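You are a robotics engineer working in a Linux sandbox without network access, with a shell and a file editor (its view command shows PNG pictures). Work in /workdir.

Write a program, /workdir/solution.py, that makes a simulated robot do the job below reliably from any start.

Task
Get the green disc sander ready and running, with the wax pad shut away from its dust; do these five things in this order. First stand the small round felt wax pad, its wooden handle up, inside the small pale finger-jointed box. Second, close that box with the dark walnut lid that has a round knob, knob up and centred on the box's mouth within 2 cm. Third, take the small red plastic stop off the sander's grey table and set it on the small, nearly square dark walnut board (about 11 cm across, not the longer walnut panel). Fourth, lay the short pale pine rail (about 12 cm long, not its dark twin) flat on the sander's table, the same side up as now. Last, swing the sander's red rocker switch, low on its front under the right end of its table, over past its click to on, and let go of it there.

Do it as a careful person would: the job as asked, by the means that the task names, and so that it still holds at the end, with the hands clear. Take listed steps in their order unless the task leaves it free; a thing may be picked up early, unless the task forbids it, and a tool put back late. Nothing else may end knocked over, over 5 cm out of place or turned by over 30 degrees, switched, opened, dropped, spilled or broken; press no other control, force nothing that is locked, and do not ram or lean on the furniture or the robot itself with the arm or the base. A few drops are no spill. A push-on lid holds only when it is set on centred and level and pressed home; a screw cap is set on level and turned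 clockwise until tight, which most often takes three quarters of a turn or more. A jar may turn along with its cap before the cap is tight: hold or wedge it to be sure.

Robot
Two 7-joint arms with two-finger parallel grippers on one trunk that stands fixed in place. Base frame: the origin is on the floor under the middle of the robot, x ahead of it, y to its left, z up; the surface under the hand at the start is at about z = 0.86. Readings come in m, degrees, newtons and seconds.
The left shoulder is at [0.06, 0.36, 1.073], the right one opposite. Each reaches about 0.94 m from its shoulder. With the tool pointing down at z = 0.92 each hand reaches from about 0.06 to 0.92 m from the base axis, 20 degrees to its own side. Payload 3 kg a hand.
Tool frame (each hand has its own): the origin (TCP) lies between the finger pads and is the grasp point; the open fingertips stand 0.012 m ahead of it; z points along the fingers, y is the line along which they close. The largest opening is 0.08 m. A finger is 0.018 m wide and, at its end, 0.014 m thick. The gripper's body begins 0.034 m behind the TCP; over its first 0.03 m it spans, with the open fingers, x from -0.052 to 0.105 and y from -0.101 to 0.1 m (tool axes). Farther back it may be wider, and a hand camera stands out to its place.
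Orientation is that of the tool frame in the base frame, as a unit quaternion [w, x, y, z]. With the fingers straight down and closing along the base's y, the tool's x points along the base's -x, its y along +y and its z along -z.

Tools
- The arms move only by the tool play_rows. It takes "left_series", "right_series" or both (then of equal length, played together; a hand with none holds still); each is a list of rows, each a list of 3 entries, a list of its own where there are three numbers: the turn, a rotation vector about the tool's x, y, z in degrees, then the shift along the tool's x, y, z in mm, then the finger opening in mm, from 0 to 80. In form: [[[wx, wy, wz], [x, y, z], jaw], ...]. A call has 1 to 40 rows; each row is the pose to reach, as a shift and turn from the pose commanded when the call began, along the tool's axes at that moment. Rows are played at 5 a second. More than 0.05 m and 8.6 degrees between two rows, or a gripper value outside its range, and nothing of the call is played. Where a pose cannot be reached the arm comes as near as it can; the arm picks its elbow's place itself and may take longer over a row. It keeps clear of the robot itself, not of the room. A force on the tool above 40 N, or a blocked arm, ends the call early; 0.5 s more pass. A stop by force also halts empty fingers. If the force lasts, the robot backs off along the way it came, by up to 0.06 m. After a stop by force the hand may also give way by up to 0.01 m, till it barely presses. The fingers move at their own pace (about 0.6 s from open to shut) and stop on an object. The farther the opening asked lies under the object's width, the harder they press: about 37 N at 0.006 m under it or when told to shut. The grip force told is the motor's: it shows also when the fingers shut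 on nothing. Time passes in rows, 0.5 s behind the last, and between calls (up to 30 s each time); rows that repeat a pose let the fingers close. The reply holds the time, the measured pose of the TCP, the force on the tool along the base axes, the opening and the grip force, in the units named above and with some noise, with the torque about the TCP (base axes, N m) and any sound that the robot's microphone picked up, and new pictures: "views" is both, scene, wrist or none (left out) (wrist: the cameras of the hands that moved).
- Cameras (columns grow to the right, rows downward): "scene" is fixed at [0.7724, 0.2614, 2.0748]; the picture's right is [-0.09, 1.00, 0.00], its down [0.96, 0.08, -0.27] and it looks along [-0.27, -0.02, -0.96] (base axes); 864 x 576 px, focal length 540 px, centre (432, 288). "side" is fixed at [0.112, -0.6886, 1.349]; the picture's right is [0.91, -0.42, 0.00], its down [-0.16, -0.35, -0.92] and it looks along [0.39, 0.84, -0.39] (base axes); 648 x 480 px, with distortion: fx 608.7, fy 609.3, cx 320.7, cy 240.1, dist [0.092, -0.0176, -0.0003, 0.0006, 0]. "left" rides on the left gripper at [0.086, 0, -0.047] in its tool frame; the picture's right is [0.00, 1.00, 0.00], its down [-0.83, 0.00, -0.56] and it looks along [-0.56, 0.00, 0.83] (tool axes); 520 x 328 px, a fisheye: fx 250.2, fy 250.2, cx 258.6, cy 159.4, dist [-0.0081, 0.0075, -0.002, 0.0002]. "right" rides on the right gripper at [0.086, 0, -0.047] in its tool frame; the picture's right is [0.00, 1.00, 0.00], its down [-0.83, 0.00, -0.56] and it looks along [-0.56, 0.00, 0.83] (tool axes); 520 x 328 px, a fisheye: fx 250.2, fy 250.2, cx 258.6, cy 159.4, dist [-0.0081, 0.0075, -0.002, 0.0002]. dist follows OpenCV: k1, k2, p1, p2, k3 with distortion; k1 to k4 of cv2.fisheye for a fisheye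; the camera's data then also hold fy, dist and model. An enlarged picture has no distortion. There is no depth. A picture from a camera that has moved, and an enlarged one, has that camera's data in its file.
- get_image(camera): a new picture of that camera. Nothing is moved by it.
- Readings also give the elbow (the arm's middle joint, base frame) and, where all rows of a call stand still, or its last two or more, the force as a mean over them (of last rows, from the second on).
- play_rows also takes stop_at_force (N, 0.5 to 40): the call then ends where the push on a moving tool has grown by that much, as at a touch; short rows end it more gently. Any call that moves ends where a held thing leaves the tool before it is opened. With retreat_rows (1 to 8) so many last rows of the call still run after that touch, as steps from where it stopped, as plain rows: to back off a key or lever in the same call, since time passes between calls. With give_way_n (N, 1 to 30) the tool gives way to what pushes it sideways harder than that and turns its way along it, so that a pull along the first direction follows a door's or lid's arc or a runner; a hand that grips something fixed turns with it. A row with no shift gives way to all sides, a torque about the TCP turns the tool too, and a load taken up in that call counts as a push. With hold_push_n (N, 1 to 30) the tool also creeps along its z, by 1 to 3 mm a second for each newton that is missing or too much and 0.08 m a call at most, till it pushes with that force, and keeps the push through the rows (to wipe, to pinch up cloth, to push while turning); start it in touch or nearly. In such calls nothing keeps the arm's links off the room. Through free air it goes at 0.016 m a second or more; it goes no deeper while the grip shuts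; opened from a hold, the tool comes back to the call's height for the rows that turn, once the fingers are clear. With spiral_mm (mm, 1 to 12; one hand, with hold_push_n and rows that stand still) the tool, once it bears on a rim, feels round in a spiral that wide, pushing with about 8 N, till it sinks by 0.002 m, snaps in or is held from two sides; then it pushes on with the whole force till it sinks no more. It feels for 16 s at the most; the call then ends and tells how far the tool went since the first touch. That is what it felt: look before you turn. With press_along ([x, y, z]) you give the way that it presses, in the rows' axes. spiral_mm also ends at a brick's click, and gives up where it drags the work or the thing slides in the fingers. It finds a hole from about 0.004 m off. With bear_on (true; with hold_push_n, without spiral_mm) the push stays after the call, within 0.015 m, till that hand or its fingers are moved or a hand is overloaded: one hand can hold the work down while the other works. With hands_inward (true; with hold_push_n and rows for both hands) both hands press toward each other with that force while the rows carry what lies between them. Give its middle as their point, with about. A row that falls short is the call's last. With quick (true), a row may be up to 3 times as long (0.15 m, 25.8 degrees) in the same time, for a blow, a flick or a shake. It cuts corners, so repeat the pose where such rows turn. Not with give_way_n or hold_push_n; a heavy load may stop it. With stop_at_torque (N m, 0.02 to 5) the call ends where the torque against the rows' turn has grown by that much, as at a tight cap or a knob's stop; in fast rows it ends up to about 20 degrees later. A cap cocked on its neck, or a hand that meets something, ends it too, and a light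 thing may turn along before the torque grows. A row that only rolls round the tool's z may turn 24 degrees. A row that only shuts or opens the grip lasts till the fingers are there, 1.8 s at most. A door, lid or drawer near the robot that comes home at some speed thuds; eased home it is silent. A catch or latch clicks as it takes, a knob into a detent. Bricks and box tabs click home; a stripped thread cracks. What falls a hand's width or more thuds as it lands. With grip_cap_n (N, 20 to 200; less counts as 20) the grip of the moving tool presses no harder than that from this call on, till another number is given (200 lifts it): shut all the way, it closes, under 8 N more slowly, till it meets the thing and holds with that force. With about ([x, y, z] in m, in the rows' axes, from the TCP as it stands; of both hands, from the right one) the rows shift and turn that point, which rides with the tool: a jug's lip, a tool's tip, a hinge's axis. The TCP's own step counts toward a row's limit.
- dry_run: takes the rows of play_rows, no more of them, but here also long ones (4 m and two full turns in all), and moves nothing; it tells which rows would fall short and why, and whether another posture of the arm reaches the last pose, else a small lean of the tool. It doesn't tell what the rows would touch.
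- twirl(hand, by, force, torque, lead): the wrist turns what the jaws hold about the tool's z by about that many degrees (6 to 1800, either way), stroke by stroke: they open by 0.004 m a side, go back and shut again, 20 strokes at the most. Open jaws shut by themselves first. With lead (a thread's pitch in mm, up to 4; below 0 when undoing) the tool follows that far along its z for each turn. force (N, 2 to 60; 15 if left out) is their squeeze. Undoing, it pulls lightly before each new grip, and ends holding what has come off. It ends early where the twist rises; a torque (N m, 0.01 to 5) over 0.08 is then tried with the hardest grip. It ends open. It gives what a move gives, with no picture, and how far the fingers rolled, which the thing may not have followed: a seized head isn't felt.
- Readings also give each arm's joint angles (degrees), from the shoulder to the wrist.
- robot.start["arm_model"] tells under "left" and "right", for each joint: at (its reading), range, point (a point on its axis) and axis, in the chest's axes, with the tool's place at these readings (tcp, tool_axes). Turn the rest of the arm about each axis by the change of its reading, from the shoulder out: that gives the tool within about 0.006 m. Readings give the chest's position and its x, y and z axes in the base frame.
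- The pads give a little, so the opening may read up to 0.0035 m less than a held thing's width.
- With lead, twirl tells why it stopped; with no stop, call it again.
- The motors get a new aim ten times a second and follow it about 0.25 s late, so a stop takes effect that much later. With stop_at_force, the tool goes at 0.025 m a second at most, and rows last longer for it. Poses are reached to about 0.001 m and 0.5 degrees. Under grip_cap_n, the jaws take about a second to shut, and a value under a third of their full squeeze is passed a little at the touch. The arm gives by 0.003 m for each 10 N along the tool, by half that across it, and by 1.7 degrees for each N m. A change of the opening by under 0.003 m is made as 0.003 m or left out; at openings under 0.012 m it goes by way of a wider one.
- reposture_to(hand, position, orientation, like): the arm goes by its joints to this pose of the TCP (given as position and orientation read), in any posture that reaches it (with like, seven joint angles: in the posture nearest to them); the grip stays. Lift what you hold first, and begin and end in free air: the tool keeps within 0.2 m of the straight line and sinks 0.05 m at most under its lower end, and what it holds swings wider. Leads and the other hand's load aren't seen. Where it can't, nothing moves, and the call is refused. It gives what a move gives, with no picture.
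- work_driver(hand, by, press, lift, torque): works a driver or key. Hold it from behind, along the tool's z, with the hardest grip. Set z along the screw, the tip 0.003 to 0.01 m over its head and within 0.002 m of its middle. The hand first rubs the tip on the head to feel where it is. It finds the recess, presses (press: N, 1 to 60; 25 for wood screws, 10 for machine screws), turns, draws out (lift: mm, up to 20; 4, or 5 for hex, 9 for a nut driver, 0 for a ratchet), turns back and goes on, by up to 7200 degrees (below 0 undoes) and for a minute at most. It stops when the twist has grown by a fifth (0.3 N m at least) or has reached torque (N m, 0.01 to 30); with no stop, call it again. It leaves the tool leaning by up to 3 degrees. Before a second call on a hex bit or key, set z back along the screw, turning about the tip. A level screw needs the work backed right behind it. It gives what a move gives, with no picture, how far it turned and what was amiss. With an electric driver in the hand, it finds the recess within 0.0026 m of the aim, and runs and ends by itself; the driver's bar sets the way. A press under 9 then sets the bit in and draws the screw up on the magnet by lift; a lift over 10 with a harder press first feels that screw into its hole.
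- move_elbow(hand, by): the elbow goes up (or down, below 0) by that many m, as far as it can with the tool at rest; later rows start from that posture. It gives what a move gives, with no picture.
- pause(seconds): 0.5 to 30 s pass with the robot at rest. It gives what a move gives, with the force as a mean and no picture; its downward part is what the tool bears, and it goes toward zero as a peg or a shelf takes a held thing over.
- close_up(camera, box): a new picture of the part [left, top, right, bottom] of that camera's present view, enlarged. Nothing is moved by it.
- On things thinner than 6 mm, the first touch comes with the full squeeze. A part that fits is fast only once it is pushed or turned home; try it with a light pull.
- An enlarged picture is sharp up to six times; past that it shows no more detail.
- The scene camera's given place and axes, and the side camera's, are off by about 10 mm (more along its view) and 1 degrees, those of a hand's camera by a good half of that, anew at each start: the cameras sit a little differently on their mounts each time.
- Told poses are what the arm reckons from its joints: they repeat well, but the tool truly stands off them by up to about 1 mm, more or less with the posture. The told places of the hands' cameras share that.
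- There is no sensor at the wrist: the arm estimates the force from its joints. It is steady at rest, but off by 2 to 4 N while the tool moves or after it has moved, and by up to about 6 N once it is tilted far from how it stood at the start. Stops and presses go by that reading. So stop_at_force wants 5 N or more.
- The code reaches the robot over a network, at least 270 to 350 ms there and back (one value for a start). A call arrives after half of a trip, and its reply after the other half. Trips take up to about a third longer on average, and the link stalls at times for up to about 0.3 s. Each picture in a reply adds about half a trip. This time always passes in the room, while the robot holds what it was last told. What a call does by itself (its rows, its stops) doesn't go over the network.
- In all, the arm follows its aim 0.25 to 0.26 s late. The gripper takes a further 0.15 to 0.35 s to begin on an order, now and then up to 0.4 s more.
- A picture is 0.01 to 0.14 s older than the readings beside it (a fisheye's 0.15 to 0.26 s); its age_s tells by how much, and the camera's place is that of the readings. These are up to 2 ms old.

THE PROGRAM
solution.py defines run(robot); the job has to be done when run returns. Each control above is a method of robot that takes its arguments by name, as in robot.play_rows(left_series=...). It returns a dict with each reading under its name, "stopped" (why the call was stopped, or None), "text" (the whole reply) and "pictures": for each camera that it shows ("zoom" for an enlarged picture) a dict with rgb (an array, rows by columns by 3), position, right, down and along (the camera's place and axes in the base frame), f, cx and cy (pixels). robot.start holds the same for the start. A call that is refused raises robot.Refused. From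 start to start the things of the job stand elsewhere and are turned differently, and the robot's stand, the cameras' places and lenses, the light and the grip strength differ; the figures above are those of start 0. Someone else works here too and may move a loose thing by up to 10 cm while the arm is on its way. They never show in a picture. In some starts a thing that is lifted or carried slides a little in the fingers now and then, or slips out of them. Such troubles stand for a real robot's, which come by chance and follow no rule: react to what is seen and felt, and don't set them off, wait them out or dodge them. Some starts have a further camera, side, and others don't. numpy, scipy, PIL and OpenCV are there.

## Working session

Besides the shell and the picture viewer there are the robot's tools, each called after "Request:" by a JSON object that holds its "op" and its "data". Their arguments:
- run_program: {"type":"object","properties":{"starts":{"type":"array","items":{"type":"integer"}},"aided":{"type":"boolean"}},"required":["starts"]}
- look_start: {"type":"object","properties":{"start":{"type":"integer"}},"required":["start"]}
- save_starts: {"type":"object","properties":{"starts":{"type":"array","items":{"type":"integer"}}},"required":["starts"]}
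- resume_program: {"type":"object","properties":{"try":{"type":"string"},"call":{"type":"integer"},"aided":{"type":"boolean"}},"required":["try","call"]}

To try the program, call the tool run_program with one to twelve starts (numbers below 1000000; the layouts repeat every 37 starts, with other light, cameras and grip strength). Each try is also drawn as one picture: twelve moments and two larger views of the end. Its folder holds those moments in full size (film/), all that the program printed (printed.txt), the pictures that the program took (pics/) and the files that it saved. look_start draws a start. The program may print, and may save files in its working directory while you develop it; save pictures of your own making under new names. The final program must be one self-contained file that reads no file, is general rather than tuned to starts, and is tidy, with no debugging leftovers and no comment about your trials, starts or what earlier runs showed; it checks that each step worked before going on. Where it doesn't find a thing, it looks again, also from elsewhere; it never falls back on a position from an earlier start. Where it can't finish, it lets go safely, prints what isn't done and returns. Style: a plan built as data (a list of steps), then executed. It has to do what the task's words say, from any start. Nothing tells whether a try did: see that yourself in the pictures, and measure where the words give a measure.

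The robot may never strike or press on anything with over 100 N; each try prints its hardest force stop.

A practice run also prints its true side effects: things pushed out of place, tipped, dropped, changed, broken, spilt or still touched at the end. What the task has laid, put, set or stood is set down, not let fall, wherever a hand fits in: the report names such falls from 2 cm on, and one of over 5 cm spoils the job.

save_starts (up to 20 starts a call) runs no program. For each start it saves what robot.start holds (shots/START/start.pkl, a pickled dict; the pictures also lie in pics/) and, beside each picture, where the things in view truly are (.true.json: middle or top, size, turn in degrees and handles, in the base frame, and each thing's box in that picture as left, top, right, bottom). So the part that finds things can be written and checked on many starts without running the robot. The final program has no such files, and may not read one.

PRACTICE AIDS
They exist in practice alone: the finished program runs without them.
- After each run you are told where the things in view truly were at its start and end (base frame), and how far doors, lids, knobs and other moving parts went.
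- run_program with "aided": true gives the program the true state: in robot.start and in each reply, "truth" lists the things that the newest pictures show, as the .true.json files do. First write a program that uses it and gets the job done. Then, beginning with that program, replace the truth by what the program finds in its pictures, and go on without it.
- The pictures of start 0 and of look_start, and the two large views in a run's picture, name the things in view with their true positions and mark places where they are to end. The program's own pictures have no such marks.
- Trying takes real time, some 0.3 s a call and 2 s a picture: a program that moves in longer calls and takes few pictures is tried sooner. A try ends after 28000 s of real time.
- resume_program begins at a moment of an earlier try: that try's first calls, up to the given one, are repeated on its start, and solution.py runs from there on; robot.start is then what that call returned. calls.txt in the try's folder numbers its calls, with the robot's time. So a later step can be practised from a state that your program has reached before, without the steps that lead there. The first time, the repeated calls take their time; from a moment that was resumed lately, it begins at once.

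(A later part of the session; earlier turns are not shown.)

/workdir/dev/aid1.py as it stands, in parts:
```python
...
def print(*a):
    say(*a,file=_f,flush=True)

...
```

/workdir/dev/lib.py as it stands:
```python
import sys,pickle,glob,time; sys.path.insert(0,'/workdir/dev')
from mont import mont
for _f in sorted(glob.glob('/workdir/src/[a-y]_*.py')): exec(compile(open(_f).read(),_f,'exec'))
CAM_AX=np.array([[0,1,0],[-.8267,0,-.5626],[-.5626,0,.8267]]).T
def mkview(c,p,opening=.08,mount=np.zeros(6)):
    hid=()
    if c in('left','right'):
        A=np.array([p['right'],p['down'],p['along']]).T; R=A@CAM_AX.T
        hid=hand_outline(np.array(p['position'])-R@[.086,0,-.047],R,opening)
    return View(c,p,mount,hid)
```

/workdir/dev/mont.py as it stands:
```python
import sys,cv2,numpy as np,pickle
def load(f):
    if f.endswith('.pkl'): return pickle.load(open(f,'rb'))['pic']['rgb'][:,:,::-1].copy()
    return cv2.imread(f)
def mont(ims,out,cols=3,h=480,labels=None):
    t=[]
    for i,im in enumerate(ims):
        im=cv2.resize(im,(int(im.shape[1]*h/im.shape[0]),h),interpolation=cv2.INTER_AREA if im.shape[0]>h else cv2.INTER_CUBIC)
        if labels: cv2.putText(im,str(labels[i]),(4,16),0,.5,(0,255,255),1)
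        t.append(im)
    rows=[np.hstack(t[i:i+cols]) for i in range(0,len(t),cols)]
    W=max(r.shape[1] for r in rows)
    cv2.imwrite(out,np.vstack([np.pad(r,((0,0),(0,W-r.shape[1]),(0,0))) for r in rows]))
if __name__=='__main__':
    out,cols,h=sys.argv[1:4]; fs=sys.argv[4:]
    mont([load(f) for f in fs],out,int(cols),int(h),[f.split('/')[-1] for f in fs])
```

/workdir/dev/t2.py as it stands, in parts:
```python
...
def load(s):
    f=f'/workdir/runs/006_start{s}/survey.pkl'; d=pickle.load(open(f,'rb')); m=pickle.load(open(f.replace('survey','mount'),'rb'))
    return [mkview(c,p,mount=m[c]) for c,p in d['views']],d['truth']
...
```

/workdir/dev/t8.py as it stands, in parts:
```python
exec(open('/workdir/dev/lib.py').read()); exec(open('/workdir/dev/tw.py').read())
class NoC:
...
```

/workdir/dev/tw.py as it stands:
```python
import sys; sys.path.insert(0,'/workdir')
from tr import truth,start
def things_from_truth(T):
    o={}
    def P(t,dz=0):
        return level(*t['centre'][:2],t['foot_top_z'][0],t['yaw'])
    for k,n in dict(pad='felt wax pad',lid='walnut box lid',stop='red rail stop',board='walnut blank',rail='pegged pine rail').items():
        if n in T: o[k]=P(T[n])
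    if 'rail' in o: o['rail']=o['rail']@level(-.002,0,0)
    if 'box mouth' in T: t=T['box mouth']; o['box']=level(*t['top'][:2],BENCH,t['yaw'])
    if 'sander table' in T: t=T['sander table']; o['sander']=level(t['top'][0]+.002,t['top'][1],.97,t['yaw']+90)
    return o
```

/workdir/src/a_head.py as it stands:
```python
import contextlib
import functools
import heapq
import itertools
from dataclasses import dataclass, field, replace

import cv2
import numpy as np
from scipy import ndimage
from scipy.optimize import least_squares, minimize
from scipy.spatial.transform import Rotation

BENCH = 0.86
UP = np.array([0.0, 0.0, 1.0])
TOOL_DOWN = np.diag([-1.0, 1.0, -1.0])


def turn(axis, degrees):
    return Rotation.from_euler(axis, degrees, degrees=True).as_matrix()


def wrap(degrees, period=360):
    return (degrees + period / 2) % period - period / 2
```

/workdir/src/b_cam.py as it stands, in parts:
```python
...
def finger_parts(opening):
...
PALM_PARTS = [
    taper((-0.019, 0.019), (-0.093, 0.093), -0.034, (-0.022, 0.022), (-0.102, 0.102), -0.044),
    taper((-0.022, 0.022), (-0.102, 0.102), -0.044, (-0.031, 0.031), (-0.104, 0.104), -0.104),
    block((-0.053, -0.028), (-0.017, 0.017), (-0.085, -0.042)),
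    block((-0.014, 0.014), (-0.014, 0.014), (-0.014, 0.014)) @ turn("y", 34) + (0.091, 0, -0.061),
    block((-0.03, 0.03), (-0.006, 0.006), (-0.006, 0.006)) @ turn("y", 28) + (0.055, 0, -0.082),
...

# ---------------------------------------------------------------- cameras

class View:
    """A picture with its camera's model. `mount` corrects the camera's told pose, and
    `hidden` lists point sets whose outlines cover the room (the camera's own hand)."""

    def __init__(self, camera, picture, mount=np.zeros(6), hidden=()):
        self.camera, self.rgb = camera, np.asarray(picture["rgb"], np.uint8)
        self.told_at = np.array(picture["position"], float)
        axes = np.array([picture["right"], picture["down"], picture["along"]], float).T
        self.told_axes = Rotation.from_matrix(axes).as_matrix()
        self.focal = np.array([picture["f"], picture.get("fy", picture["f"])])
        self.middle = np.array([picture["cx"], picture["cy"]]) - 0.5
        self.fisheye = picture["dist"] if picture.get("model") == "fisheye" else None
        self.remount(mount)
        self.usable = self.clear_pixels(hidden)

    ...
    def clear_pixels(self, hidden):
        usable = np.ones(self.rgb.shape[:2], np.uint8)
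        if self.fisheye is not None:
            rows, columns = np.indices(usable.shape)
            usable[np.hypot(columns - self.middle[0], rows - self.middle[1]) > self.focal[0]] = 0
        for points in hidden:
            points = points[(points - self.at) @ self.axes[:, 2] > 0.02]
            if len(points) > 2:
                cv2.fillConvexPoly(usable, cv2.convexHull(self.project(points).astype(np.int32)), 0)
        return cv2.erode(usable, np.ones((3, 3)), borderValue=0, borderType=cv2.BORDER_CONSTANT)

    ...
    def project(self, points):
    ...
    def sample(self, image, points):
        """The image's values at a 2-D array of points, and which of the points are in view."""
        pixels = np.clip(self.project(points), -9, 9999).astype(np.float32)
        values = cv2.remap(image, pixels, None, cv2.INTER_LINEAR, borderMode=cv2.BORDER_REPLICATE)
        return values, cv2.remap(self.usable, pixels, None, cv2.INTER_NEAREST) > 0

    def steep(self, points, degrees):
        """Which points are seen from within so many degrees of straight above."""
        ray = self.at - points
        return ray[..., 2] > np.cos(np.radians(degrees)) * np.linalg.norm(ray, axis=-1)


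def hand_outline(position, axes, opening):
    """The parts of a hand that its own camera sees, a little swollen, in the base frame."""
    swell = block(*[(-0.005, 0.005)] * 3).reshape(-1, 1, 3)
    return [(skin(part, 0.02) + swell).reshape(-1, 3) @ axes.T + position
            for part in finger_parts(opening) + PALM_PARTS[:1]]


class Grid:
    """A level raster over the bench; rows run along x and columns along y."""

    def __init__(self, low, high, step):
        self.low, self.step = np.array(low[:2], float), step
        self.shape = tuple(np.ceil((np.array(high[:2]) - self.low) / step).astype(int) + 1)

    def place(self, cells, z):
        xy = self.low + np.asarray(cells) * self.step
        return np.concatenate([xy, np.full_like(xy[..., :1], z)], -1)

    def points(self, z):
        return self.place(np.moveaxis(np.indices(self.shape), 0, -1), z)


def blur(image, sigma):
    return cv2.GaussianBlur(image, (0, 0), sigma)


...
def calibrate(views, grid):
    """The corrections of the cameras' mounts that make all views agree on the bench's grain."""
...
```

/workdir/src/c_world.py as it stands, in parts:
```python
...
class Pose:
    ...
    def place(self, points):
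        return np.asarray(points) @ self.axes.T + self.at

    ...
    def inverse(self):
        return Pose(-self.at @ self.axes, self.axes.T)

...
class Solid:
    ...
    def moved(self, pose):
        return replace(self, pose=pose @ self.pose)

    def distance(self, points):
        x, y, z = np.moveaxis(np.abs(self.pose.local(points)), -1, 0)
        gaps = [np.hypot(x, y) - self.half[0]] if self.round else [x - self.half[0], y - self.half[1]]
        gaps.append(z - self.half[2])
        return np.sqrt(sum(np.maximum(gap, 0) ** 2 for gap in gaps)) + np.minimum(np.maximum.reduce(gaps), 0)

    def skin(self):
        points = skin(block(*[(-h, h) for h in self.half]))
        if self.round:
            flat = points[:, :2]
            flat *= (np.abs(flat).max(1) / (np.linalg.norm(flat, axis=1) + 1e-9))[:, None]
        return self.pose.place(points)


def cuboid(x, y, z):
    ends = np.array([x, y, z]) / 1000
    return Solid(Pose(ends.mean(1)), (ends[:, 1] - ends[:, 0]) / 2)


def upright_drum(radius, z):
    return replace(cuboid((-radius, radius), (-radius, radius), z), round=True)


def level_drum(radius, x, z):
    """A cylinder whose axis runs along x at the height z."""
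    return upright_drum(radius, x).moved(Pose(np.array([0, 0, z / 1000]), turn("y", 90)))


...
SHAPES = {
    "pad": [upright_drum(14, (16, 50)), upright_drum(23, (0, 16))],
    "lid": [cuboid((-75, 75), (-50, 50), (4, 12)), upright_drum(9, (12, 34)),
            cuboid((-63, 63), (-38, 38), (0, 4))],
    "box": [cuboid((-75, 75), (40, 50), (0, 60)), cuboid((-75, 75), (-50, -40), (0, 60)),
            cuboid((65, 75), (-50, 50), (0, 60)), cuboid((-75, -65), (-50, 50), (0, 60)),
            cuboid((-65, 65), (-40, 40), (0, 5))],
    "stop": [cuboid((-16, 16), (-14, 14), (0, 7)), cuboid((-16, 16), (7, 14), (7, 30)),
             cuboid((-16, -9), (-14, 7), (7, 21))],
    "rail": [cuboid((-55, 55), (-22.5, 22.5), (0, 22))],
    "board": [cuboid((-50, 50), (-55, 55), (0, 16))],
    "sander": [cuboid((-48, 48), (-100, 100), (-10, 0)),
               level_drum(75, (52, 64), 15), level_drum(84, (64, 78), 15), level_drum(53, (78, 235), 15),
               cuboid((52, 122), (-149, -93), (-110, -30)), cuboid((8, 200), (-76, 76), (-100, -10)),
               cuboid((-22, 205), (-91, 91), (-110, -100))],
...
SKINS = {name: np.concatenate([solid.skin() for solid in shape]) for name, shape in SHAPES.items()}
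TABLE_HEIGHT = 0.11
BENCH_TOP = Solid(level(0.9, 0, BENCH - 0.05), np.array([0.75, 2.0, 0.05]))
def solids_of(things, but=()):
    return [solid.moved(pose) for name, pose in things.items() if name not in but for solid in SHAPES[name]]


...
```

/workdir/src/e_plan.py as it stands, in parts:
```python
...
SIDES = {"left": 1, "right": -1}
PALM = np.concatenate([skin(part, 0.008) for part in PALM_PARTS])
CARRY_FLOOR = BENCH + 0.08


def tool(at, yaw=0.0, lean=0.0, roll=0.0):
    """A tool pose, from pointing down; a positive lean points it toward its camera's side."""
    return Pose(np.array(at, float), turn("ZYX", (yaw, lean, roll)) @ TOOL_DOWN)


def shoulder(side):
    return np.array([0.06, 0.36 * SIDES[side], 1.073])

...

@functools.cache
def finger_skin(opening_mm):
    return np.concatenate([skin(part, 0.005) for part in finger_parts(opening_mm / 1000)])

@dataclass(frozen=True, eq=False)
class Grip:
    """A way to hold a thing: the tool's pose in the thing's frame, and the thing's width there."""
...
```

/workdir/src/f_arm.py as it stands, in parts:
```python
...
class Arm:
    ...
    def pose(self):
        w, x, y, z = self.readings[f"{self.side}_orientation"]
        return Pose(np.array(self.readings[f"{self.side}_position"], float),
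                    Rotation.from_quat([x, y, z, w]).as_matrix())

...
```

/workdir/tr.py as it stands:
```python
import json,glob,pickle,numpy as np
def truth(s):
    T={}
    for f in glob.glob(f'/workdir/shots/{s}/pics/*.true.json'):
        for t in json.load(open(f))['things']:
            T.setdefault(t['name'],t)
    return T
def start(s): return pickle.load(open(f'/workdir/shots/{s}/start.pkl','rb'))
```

```bash
cd /workdir; python3 - <<'E'
s=open('src/b_cam.py').read()
old=s[s.index("        for points in hidden:\n"):s.index("        return cv2.erode(usable")]
s=s.replace(old,'''        hidden = hidden[(hidden - self.at) @ self.axes[:, 2] > 0.02]
        radii = self.focal[0] * 0.006 / np.linalg.norm(hidden - self.at, axis=1)
        for (column, row), radius in zip(self.project(hidden).astype(int).tolist(), radii):
            cv2.circle(usable, (column, row), int(radius), 0, -1)
''')
s=s.replace('''`hidden` lists point sets whose outlines cover the room (the camera's own hand)."""''','''`hidden` holds points on what blocks the view (the camera's own hand)."""''')
s=s.replace("hidden=()):","hidden=np.zeros((0, 3))):")
old=s[s.index("def hand_outline("):s.index("class Grid:")]
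s=s.replace(old,"")
s=s.replace('''

# ---------------------------------------------------------------- cameras
''','''PALM = np.concatenate([skin(part, 0.008) for part in PALM_PARTS])
PALM_FACE = skin(PALM_PARTS[0])


@functools.cache
def finger_skin(opening_mm):
    return np.concatenate([skin(part, 0.005) for part in finger_parts(opening_mm / 1000)])


# ---------------------------------------------------------------- cameras
''')
open('src/b_cam.py','w').write(s)
s=open('src/e_plan.py').read()
s=s.replace("PALM = np.concatenate([skin(part, 0.008) for part in PALM_PARTS])\n","")
old=s[s.index("@functools.cache\ndef finger_skin"):s.index("@dataclass(frozen=True, eq=False)\nclass Grip")]
s=s.replace(old,"")
open('src/e_plan.py','w').write(s)
s=open('dev/lib.py').read()
s=s.replace("hid=()","hid=np.zeros((0,3))").replace("hid=hand_outline(np.array(p['position'])-R@[.086,0,-.047],R,opening)","hid=Pose(np.array(p['position'])-R@[.086,0,-.047],R).place(np.r_[finger_skin(round(opening*1000)),PALM_FACE])")
s+='''
import os
exec(open('/workdir/dev/tw.py').read())
def tdict(L):
    T={}
    for t in L: T.setdefault(t['name'],t)
    return T
def loadrun(d):
    L=pickle.load(open(d+'/log.pkl','rb'))
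    if not os.path.exists(d+'/mount.pkl'):
        V=[mkview(l['cam'],l['pic'],l['jaw']) for l in L if l['tag']=='survey']
        t=time.time(); m,n=calibrate(V,Grid((.15,-.6),(1.05,.85),.0018)); print(d,n,round(time.time()-t,1),{c:(np.round(v[:3]*1000,1).tolist(),np.round(np.degrees(v[3:]),2).tolist()) for c,v in m.items() if c!='scene'})
        pickle.dump(m,open(d+'/mount.pkl','wb'))
    m=pickle.load(open(d+'/mount.pkl','rb'))
    for l in L:
        l['view']=mkview(l['cam'],l['pic'],l['jaw'],m[l['cam']]); l['T']=tdict(l['state']['truth']); l['things']=things_from_truth(l['T'])
    return L
RUNS=sorted(d for d in glob.glob('/workdir/runs/0*') if d.split('/')[-1][:3] in('009','010'))
'''
open('dev/lib.py','w').write(s)
E
cat > src/d_see.py <<'E'

# ---------------------------------------------------------------- the things' outlines

def solid_edges(solid, step):
    """Samples of a solid's edges: points, and the normals of the two faces that meet there."""
    axes, samples = np.eye(3), []
    if solid.round:
        around = np.linspace(0, 2 * np.pi, max(20, int(2 * np.pi * solid.half[0] / step)), endpoint=False)
        for angle, end in itertools.product(around, (-1, 1)):
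            out = np.array([np.cos(angle), np.sin(angle), 0])
            samples.append(((out + end * UP) * solid.half, out, end * UP))
    else:
        for along, one, other in itertools.product(range(3), (-1, 1), (-1, 1)):
            a, b = one * axes[along - 1], other * axes[along - 2]
            count = max(2, int(2 * solid.half[along] / step))
            samples += [((a + b + share * axes[along]) * solid.half, a, b)
                        for share in np.linspace(-1, 1, count + 2)[1:-1]]
    points, a, b = np.moveaxis(np.array(samples), 1, 0)
    return solid.pose.place(points), a @ solid.pose.axes.T, b @ solid.pose.axes.T


@functools.cache
def ridges(name):
    """The outward edges of a thing's shape, as solid_edges tells them."""
    shape, kept = SHAPES[name], []
    for solid in shape[:DRAWN_SOLIDS.get(name)]:
        points, a, b = solid_edges(solid, np.ptp(SKINS[name], axis=0).max() ** 0.5 * 0.015)
        probes = points + 0.001 * np.array([a + b, a - b, b - a])
        free = np.all([other.distance(probes) > 0 for other in shape], axis=(0, 1))
        kept.append(np.array([points, a, b])[:, free])
    return np.concatenate(kept, 1)


def in_sight(points, eye, solids):
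    """Which points the solids leave visible from the eye."""
    rays = eye - points
    rays /= np.linalg.norm(rays, axis=1, keepdims=True)
    probes = points + np.geomspace(0.002, 0.2, 22)[:, None, None] * rays
    visible = np.ones(len(points), bool)
    for solid in solids:
        if solid.distance(probes[::3, ::7]).min(initial=1) < 0.06:
            visible &= solid.distance(probes).min(0) > -0.0002
    return visible


def outline(name, pose, eye, others=()):
    """The edges of a thing that show from the eye: points, tangents and whether each is a rim
    against the background rather than a crease between two of its faces."""
    points, a, b = ridges(name)
    points, a, b = pose.place(points), a @ pose.axes.T, b @ pose.axes.T
    facing = np.array([np.sum((eye - points) * normal, 1) > 0 for normal in (a, b)])
    shown = facing.any(0)
    parts = [(points[shown], np.cross(a, b)[shown], ~facing.all(0)[shown])]
    own = [solid.moved(pose) for solid in SHAPES[name]]
    for drum in (solid for solid in own[:DRAWN_SOLIDS.get(name)] if solid.round):
        axis, toward = drum.pose.axes[:, 2], eye - drum.pose.at
        aside = np.cross(axis, toward)
        if np.linalg.norm(aside) > 0.4 * np.linalg.norm(toward):
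            spine = drum.pose.at + np.arange(0.002 - drum.half[2], drum.half[2], 0.003)[:, None] * axis
            for sign in (-1, 1):
                flank = spine + sign * drum.half[0] * aside / np.linalg.norm(aside)
                parts.append((flank, np.tile(axis, (len(spine), 1)), np.ones(len(spine), bool)))
    points, tangents, rims = map(np.concatenate, zip(*parts))
    visible = in_sight(points, eye, [*own, *others])
    return points[visible], tangents[visible], rims[visible]
E
python3 - <<'E'
s=open('/workdir/src/c_world.py').read()
s=s.replace("TABLE_HEIGHT = 0.11","DRAWN_SOLIDS = {\"sander\": 3}\nTABLE_HEIGHT = 0.11")
s=s.replace('''cuboid((-48, 48), (-100, 100), (-10, 0)),
               level_drum(75, (52, 64), 15), level_drum(84, (64, 78), 15), level_drum(53, (78, 235), 15),
               cuboid((52, 122), (-149, -93), (-110, -30)), cuboid''','''cuboid((-48, 48), (-100, 100), (-10, 0)), cuboid((52, 122), (-149, -93), (-110, -30)),
               level_drum(75, (52, 64), 15), level_drum(84, (64, 78), 15), level_drum(53, (78, 235), 15),
               cuboid''')
open('/workdir/src/c_world.py','w').write(s)
E
cat > dev/p1.py <<'E'
exec(open('/workdir/dev/lib.py').read())
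def overlay(v,name,pose,others=(),size=380,pad=12,col=(0,255,255)):
    P,_,rim=outline(name,pose,v.at,others); px=v.project(P); lo=px.min(0)-pad; hi=px.max(0)+pad; c=(lo+hi)/2; k=size/(hi-lo).max()
    M=np.array([[k,0,size/2-k*c[0]],[0,k,size/2-k*c[1]]])
    im=v.rgb[:,:,::-1].copy(); im[v.usable==0]//=2
    im=cv2.warpAffine(im,M,(size,size),flags=cv2.INTER_CUBIC); im=(255*(im/255.)**.75).astype(np.uint8)
    for p,r in zip(px,rim): cv2.circle(im,tuple(np.round(M@[*p,1]).astype(int).tolist()),1,col if r else (255,255,0),-1)
    return im
if __name__=='__main__':
    for d in RUNS: L=loadrun(d)
    L=loadrun(RUNS[2]); g=lambda t:[l for l in L if l['tag']==t][-1]
    ims=[overlay(g(t)['view'],n,g(t)['things'][n]) for t,n in (('hover_pad','pad'),('over_pad','pad'),('after_pad','box'),('hover_lid','lid'),('hover_stop','stop'),('after_stop','stop'),('hover_rail','rail'),('after_stop','board'),('hover_switch','sander'),('hover_stop','sander'),('after_rail','sander'),('after_pad','sander'))]
    mont(ims,'/workdir/pics/a.png',4,380)
E
python3 dev/p1.py
```

```text
/workdir/runs/009_start0 1852 6.8 {'left': ([3.6, -1.3, 2.8], [0.28, 0.05, 0.53]), 'right': ([-2.0, 0.4, 1.6], [-0.36, -0.22, -0.35])}
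/workdir/runs/009_start21 2029 6.8 {'left': ([-1.5, 0.7, 13.9], [0.44, -0.14, -0.66]), 'right': ([0.1, 0.9, 21.1], [0.25, -0.32, -0.11])}
/workdir/runs/009_start4 2322 6.5 {'left': ([-3.2, -3.4, -10.6], [0.06, 0.43, -0.11]), 'right': ([4.0, 0.5, 13.0], [-0.22, -0.12, -0.13])}
/workdir/runs/010_start1 1872 6.1 {'left': ([2.7, 1.2, -1.6], [0.14, -0.33, -0.33]), 'right': ([4.2, -1.1, -0.4], [0.21, -0.24, 0.19])}
/workdir/runs/010_start10 1628 6.0 {'left': ([-2.2, -0.1, 8.2], [0.04, -0.13, 0.76]), 'right': ([2.9, -0.1, 10.2], [-0.06, -0.4, 0.43])}
/workdir/runs/010_start11 1978 6.2 {'left': ([-1.5, 8.8, -3.1], [-0.18, -0.17, -0.41]), 'right': ([5.2, -3.3, -11.9], [0.38, -0.51, -0.24])}
/workdir/runs/010_start2 1670 5.7 {'left': ([2.6, -1.7, 2.8], [0.32, 0.01, -0.19]), 'right': ([-3.7, -0.4, 0.6], [0.22, -0.06, 0.59])}
/workdir/runs/010_start3 2031 5.8 {'left': ([6.1, -4.6, 5.9], [0.74, 0.72, 0.13]), 'right': ([-1.5, 0.3, -5.6], [0.57, -0.23, 0.13])}
/workdir/runs/010_start5 2100 5.4 {'left': ([5.0, -1.1, 1.3], [0.09, 0.11, -0.12]), 'right': ([0.6, 3.4, -1.0], [0.4, -0.05, -0.2])}
/workdir/runs/010_start6 1901 5.5 {'left': ([-2.3, -5.4, -6.8], [0.48, 0.12, 0.69]), 'right': ([5.2, -0.3, -13.3], [0.1, -0.62, 0.31])}
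/workdir/runs/010_start7 1829 5.1 {'left': ([7.2, 0.9, 2.3], [0.23, 0.12, -0.29]), 'right': ([-3.5, -1.2, -3.2], [-0.25, 0.32, -0.27])}
/workdir/runs/010_start8 1932 5.5 {'left': ([2.7, 6.9, -2.9], [0.32, 0.54, 0.73]), 'right': ([2.7, -0.9, 5.1], [-0.11, 0.05, -0.27])}
/workdir/runs/010_start9 2037 5.5 {'left': ([4.5, -2.8, 4.7], [0.06, -0.61, -0.23]), 'right': ([5.4, -2.1, -0.3], [-0.14, 0.76, 0.1])}
```

View /workdir/pics/a.png

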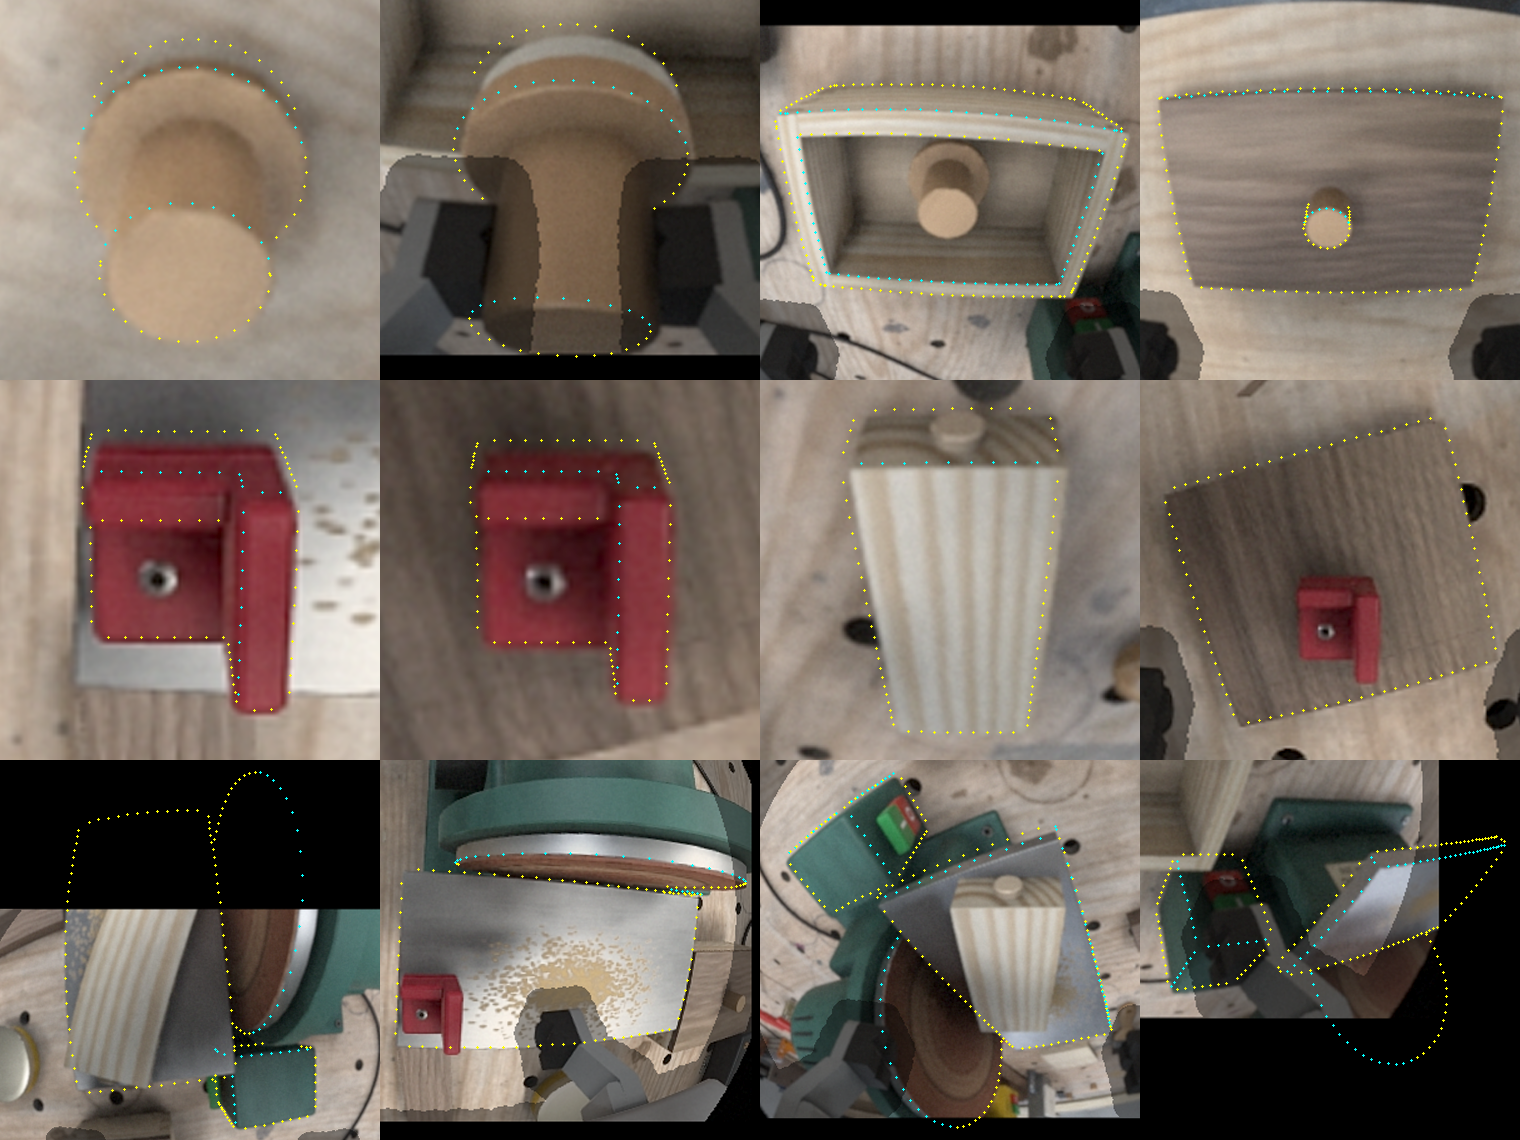

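```bash
cd /workdir; python3 - <<'E'
s=open('src/b_cam.py').read()
s=s.replace('''    def steep(self, points, degrees):''','''    @functools.cached_property
    def tones(self):
        """Log brightness, redness and yellowness, each relative to the bench's wood."""
        red, green, blue = np.moveaxis(np.log(blur(self.rgb.astype(np.float32), 0.7) + 12), -1, 0)
        tones = np.dstack([(red + green + blue) / 3, 2 * (red - green), 2 * (green - blue)])
        points = WORKSPACE.points(BENCH)[::3, ::3]
        values, seen = self.sample(tones, points)
        values = values[seen & self.steep(points, 62)]
        if len(values) < 50:
            values = tones[self.usable > 0]
        wood = values[values[:, 1] + values[:, 2] > np.percentile(values[:, 1] + values[:, 2], 35)]
        return tones - np.median(wood[wood[:, 0] >= np.median(wood[:, 0])], axis=0)

    def steep(self, points, degrees):''')
s=s.replace('''def blur(image, sigma):''','''WORKSPACE = Grid((0.14, -0.62), (1.1, 0.86), 0.002)


def blur(image, sigma):''')
open('src/b_cam.py','w').write(s)
s=open('src/c_world.py').read()
s=s.replace('"pad": [upright_drum(14, (16, 50)), upright_drum(23, (0, 16))]','"pad": [upright_drum(14, (14, 50)), upright_drum(23, (6, 14)), upright_drum(22, (0, 6))]')
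s=s.replace('''[cuboid((-16, 16), (-14, 14), (0, 7)), cuboid((-16, 16), (7, 14), (7, 30)),
             cuboid((-16, -9), (-14, 7), (7, 21))]''','''[cuboid((-16, 16), (-14, 14), (0, 8)), cuboid((-16, 16), (6, 14), (8, 30)),
             cuboid((-16, -8), (-14, 6), (8, 20))]''')
s=s.replace('DRAWN_SOLIDS = {"sander": 3}','DRAWN_SOLIDS = {"sander": 3, "pad": 2}')
open('src/c_world.py','w').write(s)
E
cat >> src/d_see.py <<'E'


# ---------------------------------------------------------------- fitting a shape to pictures

SLIDE = np.eye(6)[[0, 1, 5]]
TUMBLE = np.eye(6)
SCATTER = np.random.default_rng(0).normal(size=(250, 6))
BIN = 0.5


def nudged(name, pose, twist):
    """The pose after a small twist: a shift, and a turn given as the travel of the thing's ends."""
    middle = pose.place(MIDDLES[name])
    spin = Rotation.from_rotvec(twist[3:] / RADII[name]).as_matrix()
    return Pose(middle + twist[:3] + spin @ (pose.at - middle), spin @ pose.axes)


def edge_evidence(name, pose, view, others, freedom, spread):
    """For each edge sample in view: the picture's edge strength in bins across it, the same
    blurred to suit the spread, and how many bins each free motion moves the sample per metre."""
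    points, tangents, _ = outline(name, pose, view.at, others)
    pixels = view.project(points)
    along = view.project(points + 0.001 * tangents) - pixels
    scale = view.focal[0] / np.linalg.norm(pose.at - view.at)
    length = np.linalg.norm(along, axis=1)
    keep = view.sample(view.usable, points[None])[1][0] & (length > 0.0003 * scale) if len(points) else []
    if np.sum(keep) < 8:
        return None
    points, pixels, along = points[keep], pixels[keep], along[keep] / length[keep, None]
    across = along[:, ::-1] * (1, -1)
    reach = int((2.5 * spread * scale + 5) / BIN)
    line = (pixels[:, None] + BIN * np.arange(-reach, reach + 1)[:, None] * across[:, None]).astype(np.float32)
    tones = sum(cv2.remap(view.tones, line + shift * along[:, None].astype(np.float32), None, cv2.INTER_LINEAR,
                          borderMode=cv2.BORDER_REPLICATE) for shift in (-1.5, 0, 1.5)) / 3
    slope = np.linalg.norm(np.gradient(tones, BIN, axis=1), axis=2)
    strength = slope ** 2 / (0.03 ** 2 + ndimage.maximum_filter1d(slope, 11, axis=1) ** 2)
    blurred = ndimage.gaussian_filter1d(strength, max(0.5, 0.15 * spread * scale / BIN), axis=1)
    local = pose.local(points)
    moves = [np.sum((view.project(nudged(name, pose, 0.001 * twist).place(local)) - pixels) * across, 1)
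             for twist in freedom]
    return strength[:, reach - 1:reach + 2].max(1), blurred, np.array(moves) / (0.001 * BIN)


def fit(name, pose, views, others=(), freedom=SLIDE, spreads=(0.005, 0.002, 0.001)):
    """Moves a shape until its edges lie on those in the pictures.

    Returns the pose, and the share of its outline that the pictures bear out."""
    support = 0.0
    for spread in spreads:
        evidence = [edge_evidence(name, pose, view, others, freedom, spread) for view in views]
        evidence = [part for part in evidence if part is not None]
        if not evidence:
            return pose, 0.0
        support = np.concatenate([strength for strength, _, _ in evidence]).mean()
        middle, scatter = np.zeros(len(freedom)), spread
        for _ in range(len(freedom) + 1):
            tries = middle + scatter * SCATTER[:, :len(freedom)]
            scores = 0
            for _, blurred, moves in evidence:
                count, bins = blurred.shape
                index = np.clip(tries @ moves + bins / 2, 0, bins - 1).astype(int)
                scores += blurred[np.arange(count), index].sum(1)
            best = tries[np.argsort(-scores)[:10]]
            middle, scatter = best.mean(0), 1.5 * best.std(0) + 0.05 * spread
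        pose = nudged(name, pose, middle @ freedom)
    return pose, support
E
python3 - <<'E'
s=open('/workdir/src/c_world.py').read()
s=s.replace('DRAWN_SOLIDS =','''MIDDLES = {name: (points.min(0) + points.max(0)) / 2 for name, points in SKINS.items()} | {"sander": np.zeros(3)}
RADII = {name: min(np.ptp(points, axis=0).max() / 2, 0.1) for name, points in SKINS.items()}
DRAWN_SOLIDS =''')
open('/workdir/src/c_world.py','w').write(s)
E
cat > dev/p2.py <<'E'
exec(open('/workdir/dev/lib.py').read())
from collections import defaultdict
E=defaultdict(list); rng=np.random.default_rng(1)
for d in RUNS:
    L=loadrun(d); s=int(d.split('start')[1]); th=things_from_truth(truth(s)); V=[l['view'] for l in L if l['tag']=='survey']
    def test(key,n,true,views,things):
        p0=nudged(n,true,rng.uniform(-.004,.004,3)@SLIDE); t=time.time()
        p,q=fit(n,p0,views,solids_of(things,[n])); e=true.inverse()@p
        ang=rng.uniform(0,6.28); w=nudged(n,true,np.array([np.cos(ang)*.03,np.sin(ang)*.03,0,0,0,0])); _,qw=fit(n,w,views,solids_of(things,[n]))
        E[key].append([*(e.at[:2]*1000 if n!='pad' else (p.at-true.at)[:2]*1000),e.yaw*(n!='pad'),q,qw,(time.time()-t)/2])
    for n in th: test('survey '+n,n,th[n],V,th)
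    for l in L:
        k,_,n=l['tag'].partition('_'); th.update(l['things'])
        if k in('hover','after') and n in l['things']: test(l['tag'],n,th[n],[l['view']],th)
        if k=='over': dn=dict(pad='box',lid='box',stop='board',rail='sander')[n]; test(l['tag']+'>'+dn,dn,th[dn],[l['view']],th)
        if l['tag']=='hover_switch': test('hover_switch','sander',th['sander'],[l['view']],th)
for k,v in E.items():
    v=np.array(v); print(f'{k:18s}',len(v),'med',np.median(v[:,:3],0).round(1),'max',np.abs(v[:,:3]).max(0).round(1),'q',v[:,3].min().round(2),np.median(v[:,3]).round(2),'wrong',np.median(v[:,4]).round(2),v[:,4].max().round(2),'t',v[:,5].mean().round(2))
E
python3 dev/p2.py
```

```text
survey pad         13 med [0.4 0.1 0. ] max [1.6 0.7 0. ] q 0.81 0.84 wrong 0.37 0.54 t 0.08
survey lid         13 med [-0.1  0.6  0. ] max [1.1 2.2 0.7] q 0.84 0.86 wrong 0.49 0.86 t 0.06
survey stop        13 med [-0.9 -0.6  0. ] max [2.8 1.8 3.6] q 0.74 0.78 wrong 0.51 0.73 t 0.06
survey board       13 med [-0.1 -0.2 -0.1] max [0.8 2.2 0.7] q 0.76 0.83 wrong 0.59 0.91 t 0.06
survey rail        13 med [-0.1  0.5 -0.1] max [1.4 2.1 0.9] q 0.78 0.84 wrong 0.79 0.88 t 0.04
survey box         13 med [-0.4  0.4 -0.1] max [1.2 1.9 0.3] q 0.82 0.84 wrong 0.6 0.85 t 0.1
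survey sander      13 med [0.7 0.4 0.2] max [2.3 0.9 0.4] q 0.79 0.81 wrong 0.8 0.84 t 0.09
hover_pad          14 med [1.  0.9 0. ] max [6.2 4.5 0. ] q 0.78 0.84 wrong 0.34 0.5 t 0.01
over_pad>box       12 med [-1.2  0.7  0. ] max [26.6  2.4  0.2] q 0.49 0.8 wrong 0.48 0.72 t 0.01
after_pad          12 med [0.9 1.  0. ] max [2.6 1.7 0. ] q 0.83 0.86 wrong 0.43 0.54 t 0.01
hover_lid          13 med [-1.   0.9  0.1] max [1.8 2.  0.4] q 0.83 0.91 wrong 0.53 0.92 t 0.01
over_lid>box       12 med [-1.2  1.4 -0. ] max [37.5 27.8 17.5] q 0.29 0.7 wrong 0.48 0.59 t 0.01
after_lid          12 med [-0.8  0.8  0.1] max [1.9 2.  0.4] q 0.66 0.86 wrong 0.43 0.9 t 0.01
hover_stop         11 med [-0.7 -0.6 -1.2] max [50.  39.7 86.5] q 0.24 0.57 wrong 0.42 0.6 t 0.01
over_stop>board    10 med [-0.6 -1.2 -0.2] max [ 3.6 13.   0.5] q 0.48 0.7 wrong 0.4 0.55 t 0.01
after_stop         10 med [-1.5 -0.3  0.4] max [21.6 38.4 39. ] q 0.36 0.62 wrong 0.42 0.51 t 0.01
hover_rail         10 med [0.2 1.  0.1] max [ 1.9 10.5  0.7] q 0.45 0.84 wrong 0.49 0.63 t 0.01
over_rail>sander   10 med [ 0.3 -0.1 -0. ] max [22.7 28.1  8.4] q 0.41 0.72 wrong 0.43 0.89 t 0.01
after_rail         10 med [ 0.2  0.9 -0.1] max [ 2.5 14.7  0.7] q 0.37 0.91 wrong 0.51 0.73 t 0.01
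hover_switch       10 med [ 0.5  1.8 -0.1] max [ 2.2 48.6  0.6] q 0.52 0.77 wrong 0.46 0.81 t 0.01
```

```bash
cd /workdir; python3 - <<'E'
s=open('src/d_see.py').read()
s=s.replace("tries = middle + scatter * SCATTER[:, :len(freedom)]","tries = np.clip(middle + scatter * SCATTER[:, :len(freedom)], -1.6 * spread, 1.6 * spread)")
open('src/d_see.py','w').write(s)
s=open('dev/p2.py').read()
s=s.replace("from collections","exec(open('/workdir/dev/p1.py').read().split('if __name__')[0].split('\\n',1)[1]); BAD=[]\nfrom collections")
s=s.replace("        E[key].append(","        if len(views)==1 and (np.linalg.norm(e.at)>.004 or q<.45): BAD.append((overlay(views[0],n,p,solids_of(things,[n]),300),f'{s} {key} {q:.2f} {np.round(e.at[:2]*1000)}'))\n        E[key].append(")
s+="\nprint(len(BAD)); mont([b[0] for b in BAD[:15]],'/workdir/pics/a.png',5,300,[b[1] for b in BAD])"
open('dev/p2.py','w').write(s)
E
python3 dev/p2.py | tail -14
```

```text
hover_pad          14 med [1.  0.9 0. ] max [5.9 4.6 0. ] q 0.78 0.84 wrong 0.33 0.47 t 0.01
over_pad>box       12 med [-1.1  0.8  0. ] max [1.9 2.4 0.3] q 0.73 0.81 wrong 0.45 0.66 t 0.02
after_pad          12 med [0.9 1.  0. ] max [2.5 1.7 0. ] q 0.84 0.86 wrong 0.41 0.52 t 0.01
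hover_lid          13 med [-1.   0.9  0.1] max [1.8 2.  0.4] q 0.83 0.91 wrong 0.46 0.55 t 0.01
over_lid>box       12 med [-1.3  0.9  0.1] max [5.1 5.1 4.1] q 0.52 0.72 wrong 0.46 0.61 t 0.01
after_lid          12 med [-0.8  0.8 -0. ] max [1.9 2.  0.4] q 0.66 0.85 wrong 0.42 0.59 t 0.01
hover_stop         11 med [-0.7 -0.6 -0.8] max [11.4 15.7 28.4] q 0.52 0.69 wrong 0.48 0.56 t 0.01
over_stop>board    10 med [-0.6 -1.  -0.2] max [5.  4.5 0.6] q 0.52 0.81 wrong 0.38 0.55 t 0.01
after_stop         10 med [-0.8 -0.8 -0.6] max [3.9 1.7 2.8] q 0.58 0.81 wrong 0.45 0.51 t 0.01
hover_rail         10 med [ 0.2  0.4 -0.2] max [1.9 2.6 0.4] q 0.82 0.89 wrong 0.46 0.58 t 0.01
over_rail>sander   10 med [ 0.5 -0.3 -0.1] max [10.2  2.9  5.6] q 0.54 0.79 wrong 0.43 0.56 t 0.01
after_rail         10 med [0.1 0.5 0. ] max [2.6 7.9 0.7] q 0.61 0.92 wrong 0.51 0.66 t 0.01
hover_switch       10 med [ 0.5 -0.4 -0.1] max [2.4 3.9 0.3] q 0.71 0.8 wrong 0.44 0.53 t 0.01
12
```

View /workdir/pics/a.png

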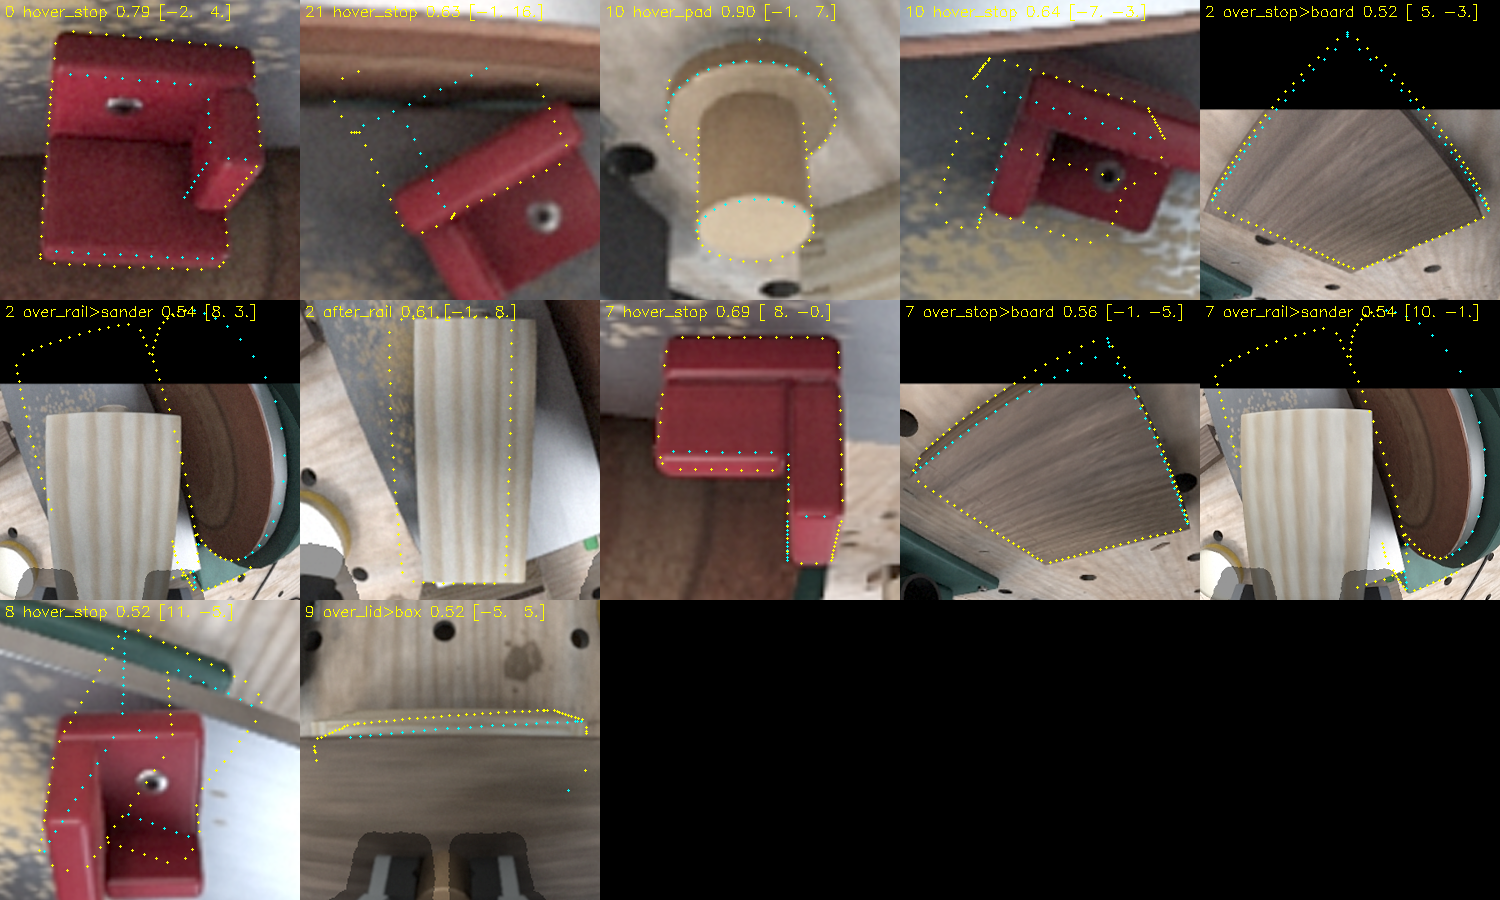

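```bash
cd /workdir; python3 - <<'E'
s=open('src/d_see.py').read()
old=s[s.index("        middle, scatter = np.zeros(len(freedom)), spread"):s.index("        pose = nudged(name, pose, middle @ freedom)")]
s=s.replace(old,'''        middle = np.zeros(len(freedom))
        for scatter in spread * np.geomspace(1.5, 0.15, len(freedom) + 1):
            tries = middle + scatter * SCATTER[:, :len(freedom)]
            scores = 0
            for _, blurred, moves in evidence:
                count, bins = blurred.shape
                index = np.clip(tries @ moves + bins / 2, 0, bins - 1).astype(int)
                scores += blurred[np.arange(count), index].sum(1)
            middle = tries[np.argmax(scores * (1 - 0.01 * np.sum((tries / spread) ** 2, 1)))]
''')
s=s.replace("SCATTER = np.random.default_rng(0).normal(size=(250, 6))","SCATTER = np.vstack([np.zeros(6), qmc.Halton(6, seed=0).random(400) * 2 - 1])")
s=s.replace("slope = np.linalg.norm(np.gradient(tones, BIN, axis=1), axis=2)","slope = np.linalg.norm(np.gradient(tones, BIN, axis=1) * CONTRAST.get(name, 1), axis=2)")
s=s.replace("(0.03 ** 2 +","(G0 ** 2 +").replace("BIN = 0.5","BIN = 0.5\nG0 = 0.05\nCONTRAST = {\"stop\": (0.6, 0.6, 0)}")
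open('src/d_see.py','w').write(s)
E
sed -i 's/^from scipy.spatial.transform import Rotation/from scipy.spatial.transform import Rotation\nfrom scipy.stats import qmc/' src/a_head.py
cat > dev/p3.py <<'E'
exec(open('/workdir/dev/lib.py').read())
from collections import defaultdict
D=[loadrun(d) for d in RUNS]
def across(v,pose):
    r=pose.at-v.at; r/=np.linalg.norm(r); a=np.cross(r,v.axes[:,1]); a/=np.linalg.norm(a); return np.array([[*a,0,0,0],[*np.cross(r,a),0,0,0]])
def ev():
    E=defaultdict(list); rng=np.random.default_rng(1)
    for d,L in zip(RUNS,D):
        s=int(d.split('start')[1]); th=things_from_truth(truth(s))
        for l in L:
            k,_,n=l['tag'].partition('_'); th.update(l['things'])
            if k in('hover','after') and n in l['things']:
                v=l['view']; F=across(v,th[n]); o=solids_of(th,[n])
                p,q=fit(n,nudged(n,th[n],rng.uniform(-.002,.002,3)@SLIDE),[v],o,F,(.004,.0015,.001)); qs=[]
                for r in (.015,.025,.04):
                    ang=rng.uniform(0,6.28); w=nudged(n,th[n],np.array([np.cos(ang)*r,np.sin(ang)*r,0,0,0,0])); pw,qw=fit(n,w,[v],o,F,(.004,.0015,.001)); qs.append(qw if np.linalg.norm(F[:,:3]@(pw.at-th[n].at))>.005 else 0)
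                E[l['tag']].append([*(F[:,:3]@(p.at-th[n].at)*1000),q,max(qs)])
    for k,v in E.items():
        v=np.array(v); print(f'{k:12s} mean',v[:,:2].mean(0).round(1),'sd',v[:,:2].std(0).round(1),'max',np.abs(v[:,:2]).max(0).round(1),'q',np.sort(v[:,2])[:2].round(2),np.median(v[:,2]).round(2),'wrong',np.median(v[:,3]).round(2),v[:,3].max().round(2))
if __name__=='__main__':
  ev(); G0=.08; print(); ev(); G0=.05
  for L in D:
    V=[l['view'] for l in L if l['tag']=='survey' or l['tag'].startswith('after') or l['tag'].startswith('hover')]
    m,n=calibrate(V,Grid((.15,-.6),(1.05,.85),.0018))
  print(); ev()
E
time python3 dev/p3.py
```

```text
hover_pad    mean [-1.1 -0.7] sd [0.5 1.8] max [1.8 5.4] q [0.62 0.63] 0.72 wrong 0.25 0.64
after_pad    mean [-1.2 -0.8] sd [0.6 0.7] max [2.1 1.7] q [0.74 0.77] 0.79 wrong 0.34 0.38
hover_lid    mean [-0.9 -0.5] sd [0.6 0.9] max [2.  1.6] q [0.65 0.65] 0.73 wrong 0.43 0.57
after_lid    mean [-0.7 -0.4] sd [0.9 0.9] max [2.  1.8] q [0.56 0.61] 0.7 wrong 0.35 0.48
hover_stop   mean [-0.7 -1.1] sd [0.7 1.4] max [1.7 3.5] q [0.5  0.55] 0.7 wrong 0.43 0.65
after_stop   mean [-1.3 -1. ] sd [0.6 0.9] max [2.5 2.4] q [0.54 0.54] 0.66 wrong 0.35 0.55
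hover_rail   mean [-1.7 -0.7] sd [1.2 0.7] max [3.7 1.8] q [0.54 0.6 ] 0.72 wrong 0.45 0.65
after_rail   mean [-0.8 -0.6] sd [0.7 0.8] max [2. 2.] q [0.66 0.7 ] 0.8 wrong 0.51 0.68

hover_pad    mean [-1.1 -0.7] sd [0.5 1.8] max [1.8 5.4] q [0.45 0.46] 0.57 wrong 0.18 0.54
after_pad    mean [-1.2 -0.8] sd [0.6 0.7] max [2.1 1.7] q [0.62 0.67] 0.7 wrong 0.26 0.3
hover_lid    mean [-0.9 -0.5] sd [0.6 0.9] max [2.  1.6] q [0.56 0.56] 0.61 wrong 0.37 0.48
after_lid    mean [-0.7 -0.4] sd [0.9 0.9] max [2.  1.8] q [0.47 0.54] 0.61 wrong 0.26 0.41
hover_stop   mean [-0.8 -1.2] sd [0.7 1.3] max [1.8 3.4] q [0.46 0.47] 0.63 wrong 0.34 0.53
after_stop   mean [-1.4 -1.2] sd [0.6 1.4] max [2.2 4.5] q [0.5  0.51] 0.6 wrong 0.27 0.5
hover_rail   mean [-1.6 -0.7] sd [1.  0.8] max [3.1 1.9] q [0.46 0.48] 0.6 wrong 0.33 0.57
after_rail   mean [-0.9 -0.6] sd [0.7 0.8] max [2.2 1.9] q [0.61 0.63] 0.71 wrong 0.39 0.6

hover_pad    mean [-0.6 -0.1] sd [0.4 1.7] max [1.2 5.4] q [0.62 0.63] 0.72 wrong 0.25 0.65
after_pad    mean [-0.7 -0.2] sd [0.7 0.6] max [1.7 1.1] q [0.74 0.78] 0.79 wrong 0.33 0.37
hover_lid    mean [-0.4  0.1] sd [0.6 0.7] max [1.4 1.8] q [0.64 0.66] 0.71 wrong 0.43 0.58
after_lid    mean [-0.2  0.2] sd [0.9 0.7] max [1.6 1.6] q [0.55 0.62] 0.69 wrong 0.34 0.48
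hover_stop   mean [-0.1 -0.8] sd [0.8 1.2] max [1.6 3.1] q [0.5  0.56] 0.69 wrong 0.44 0.54
after_stop   mean [-0.7 -0.8] sd [0.6 1.3] max [1.9 3.7] q [0.54 0.54] 0.66 wrong 0.39 0.56
hover_rail   mean [-1.  -0.1] sd [0.9 0.6] max [2.5 1.3] q [0.55 0.59] 0.71 wrong 0.43 0.65
after_rail   mean [-0.1 -0.1] sd [0.5 0.6] max [1.2 1.4] q [0.66 0.7 ] 0.79 wrong 0.48 0.69
real	2m51.722s
user	3m13.328s
sys	0m6.595s
```

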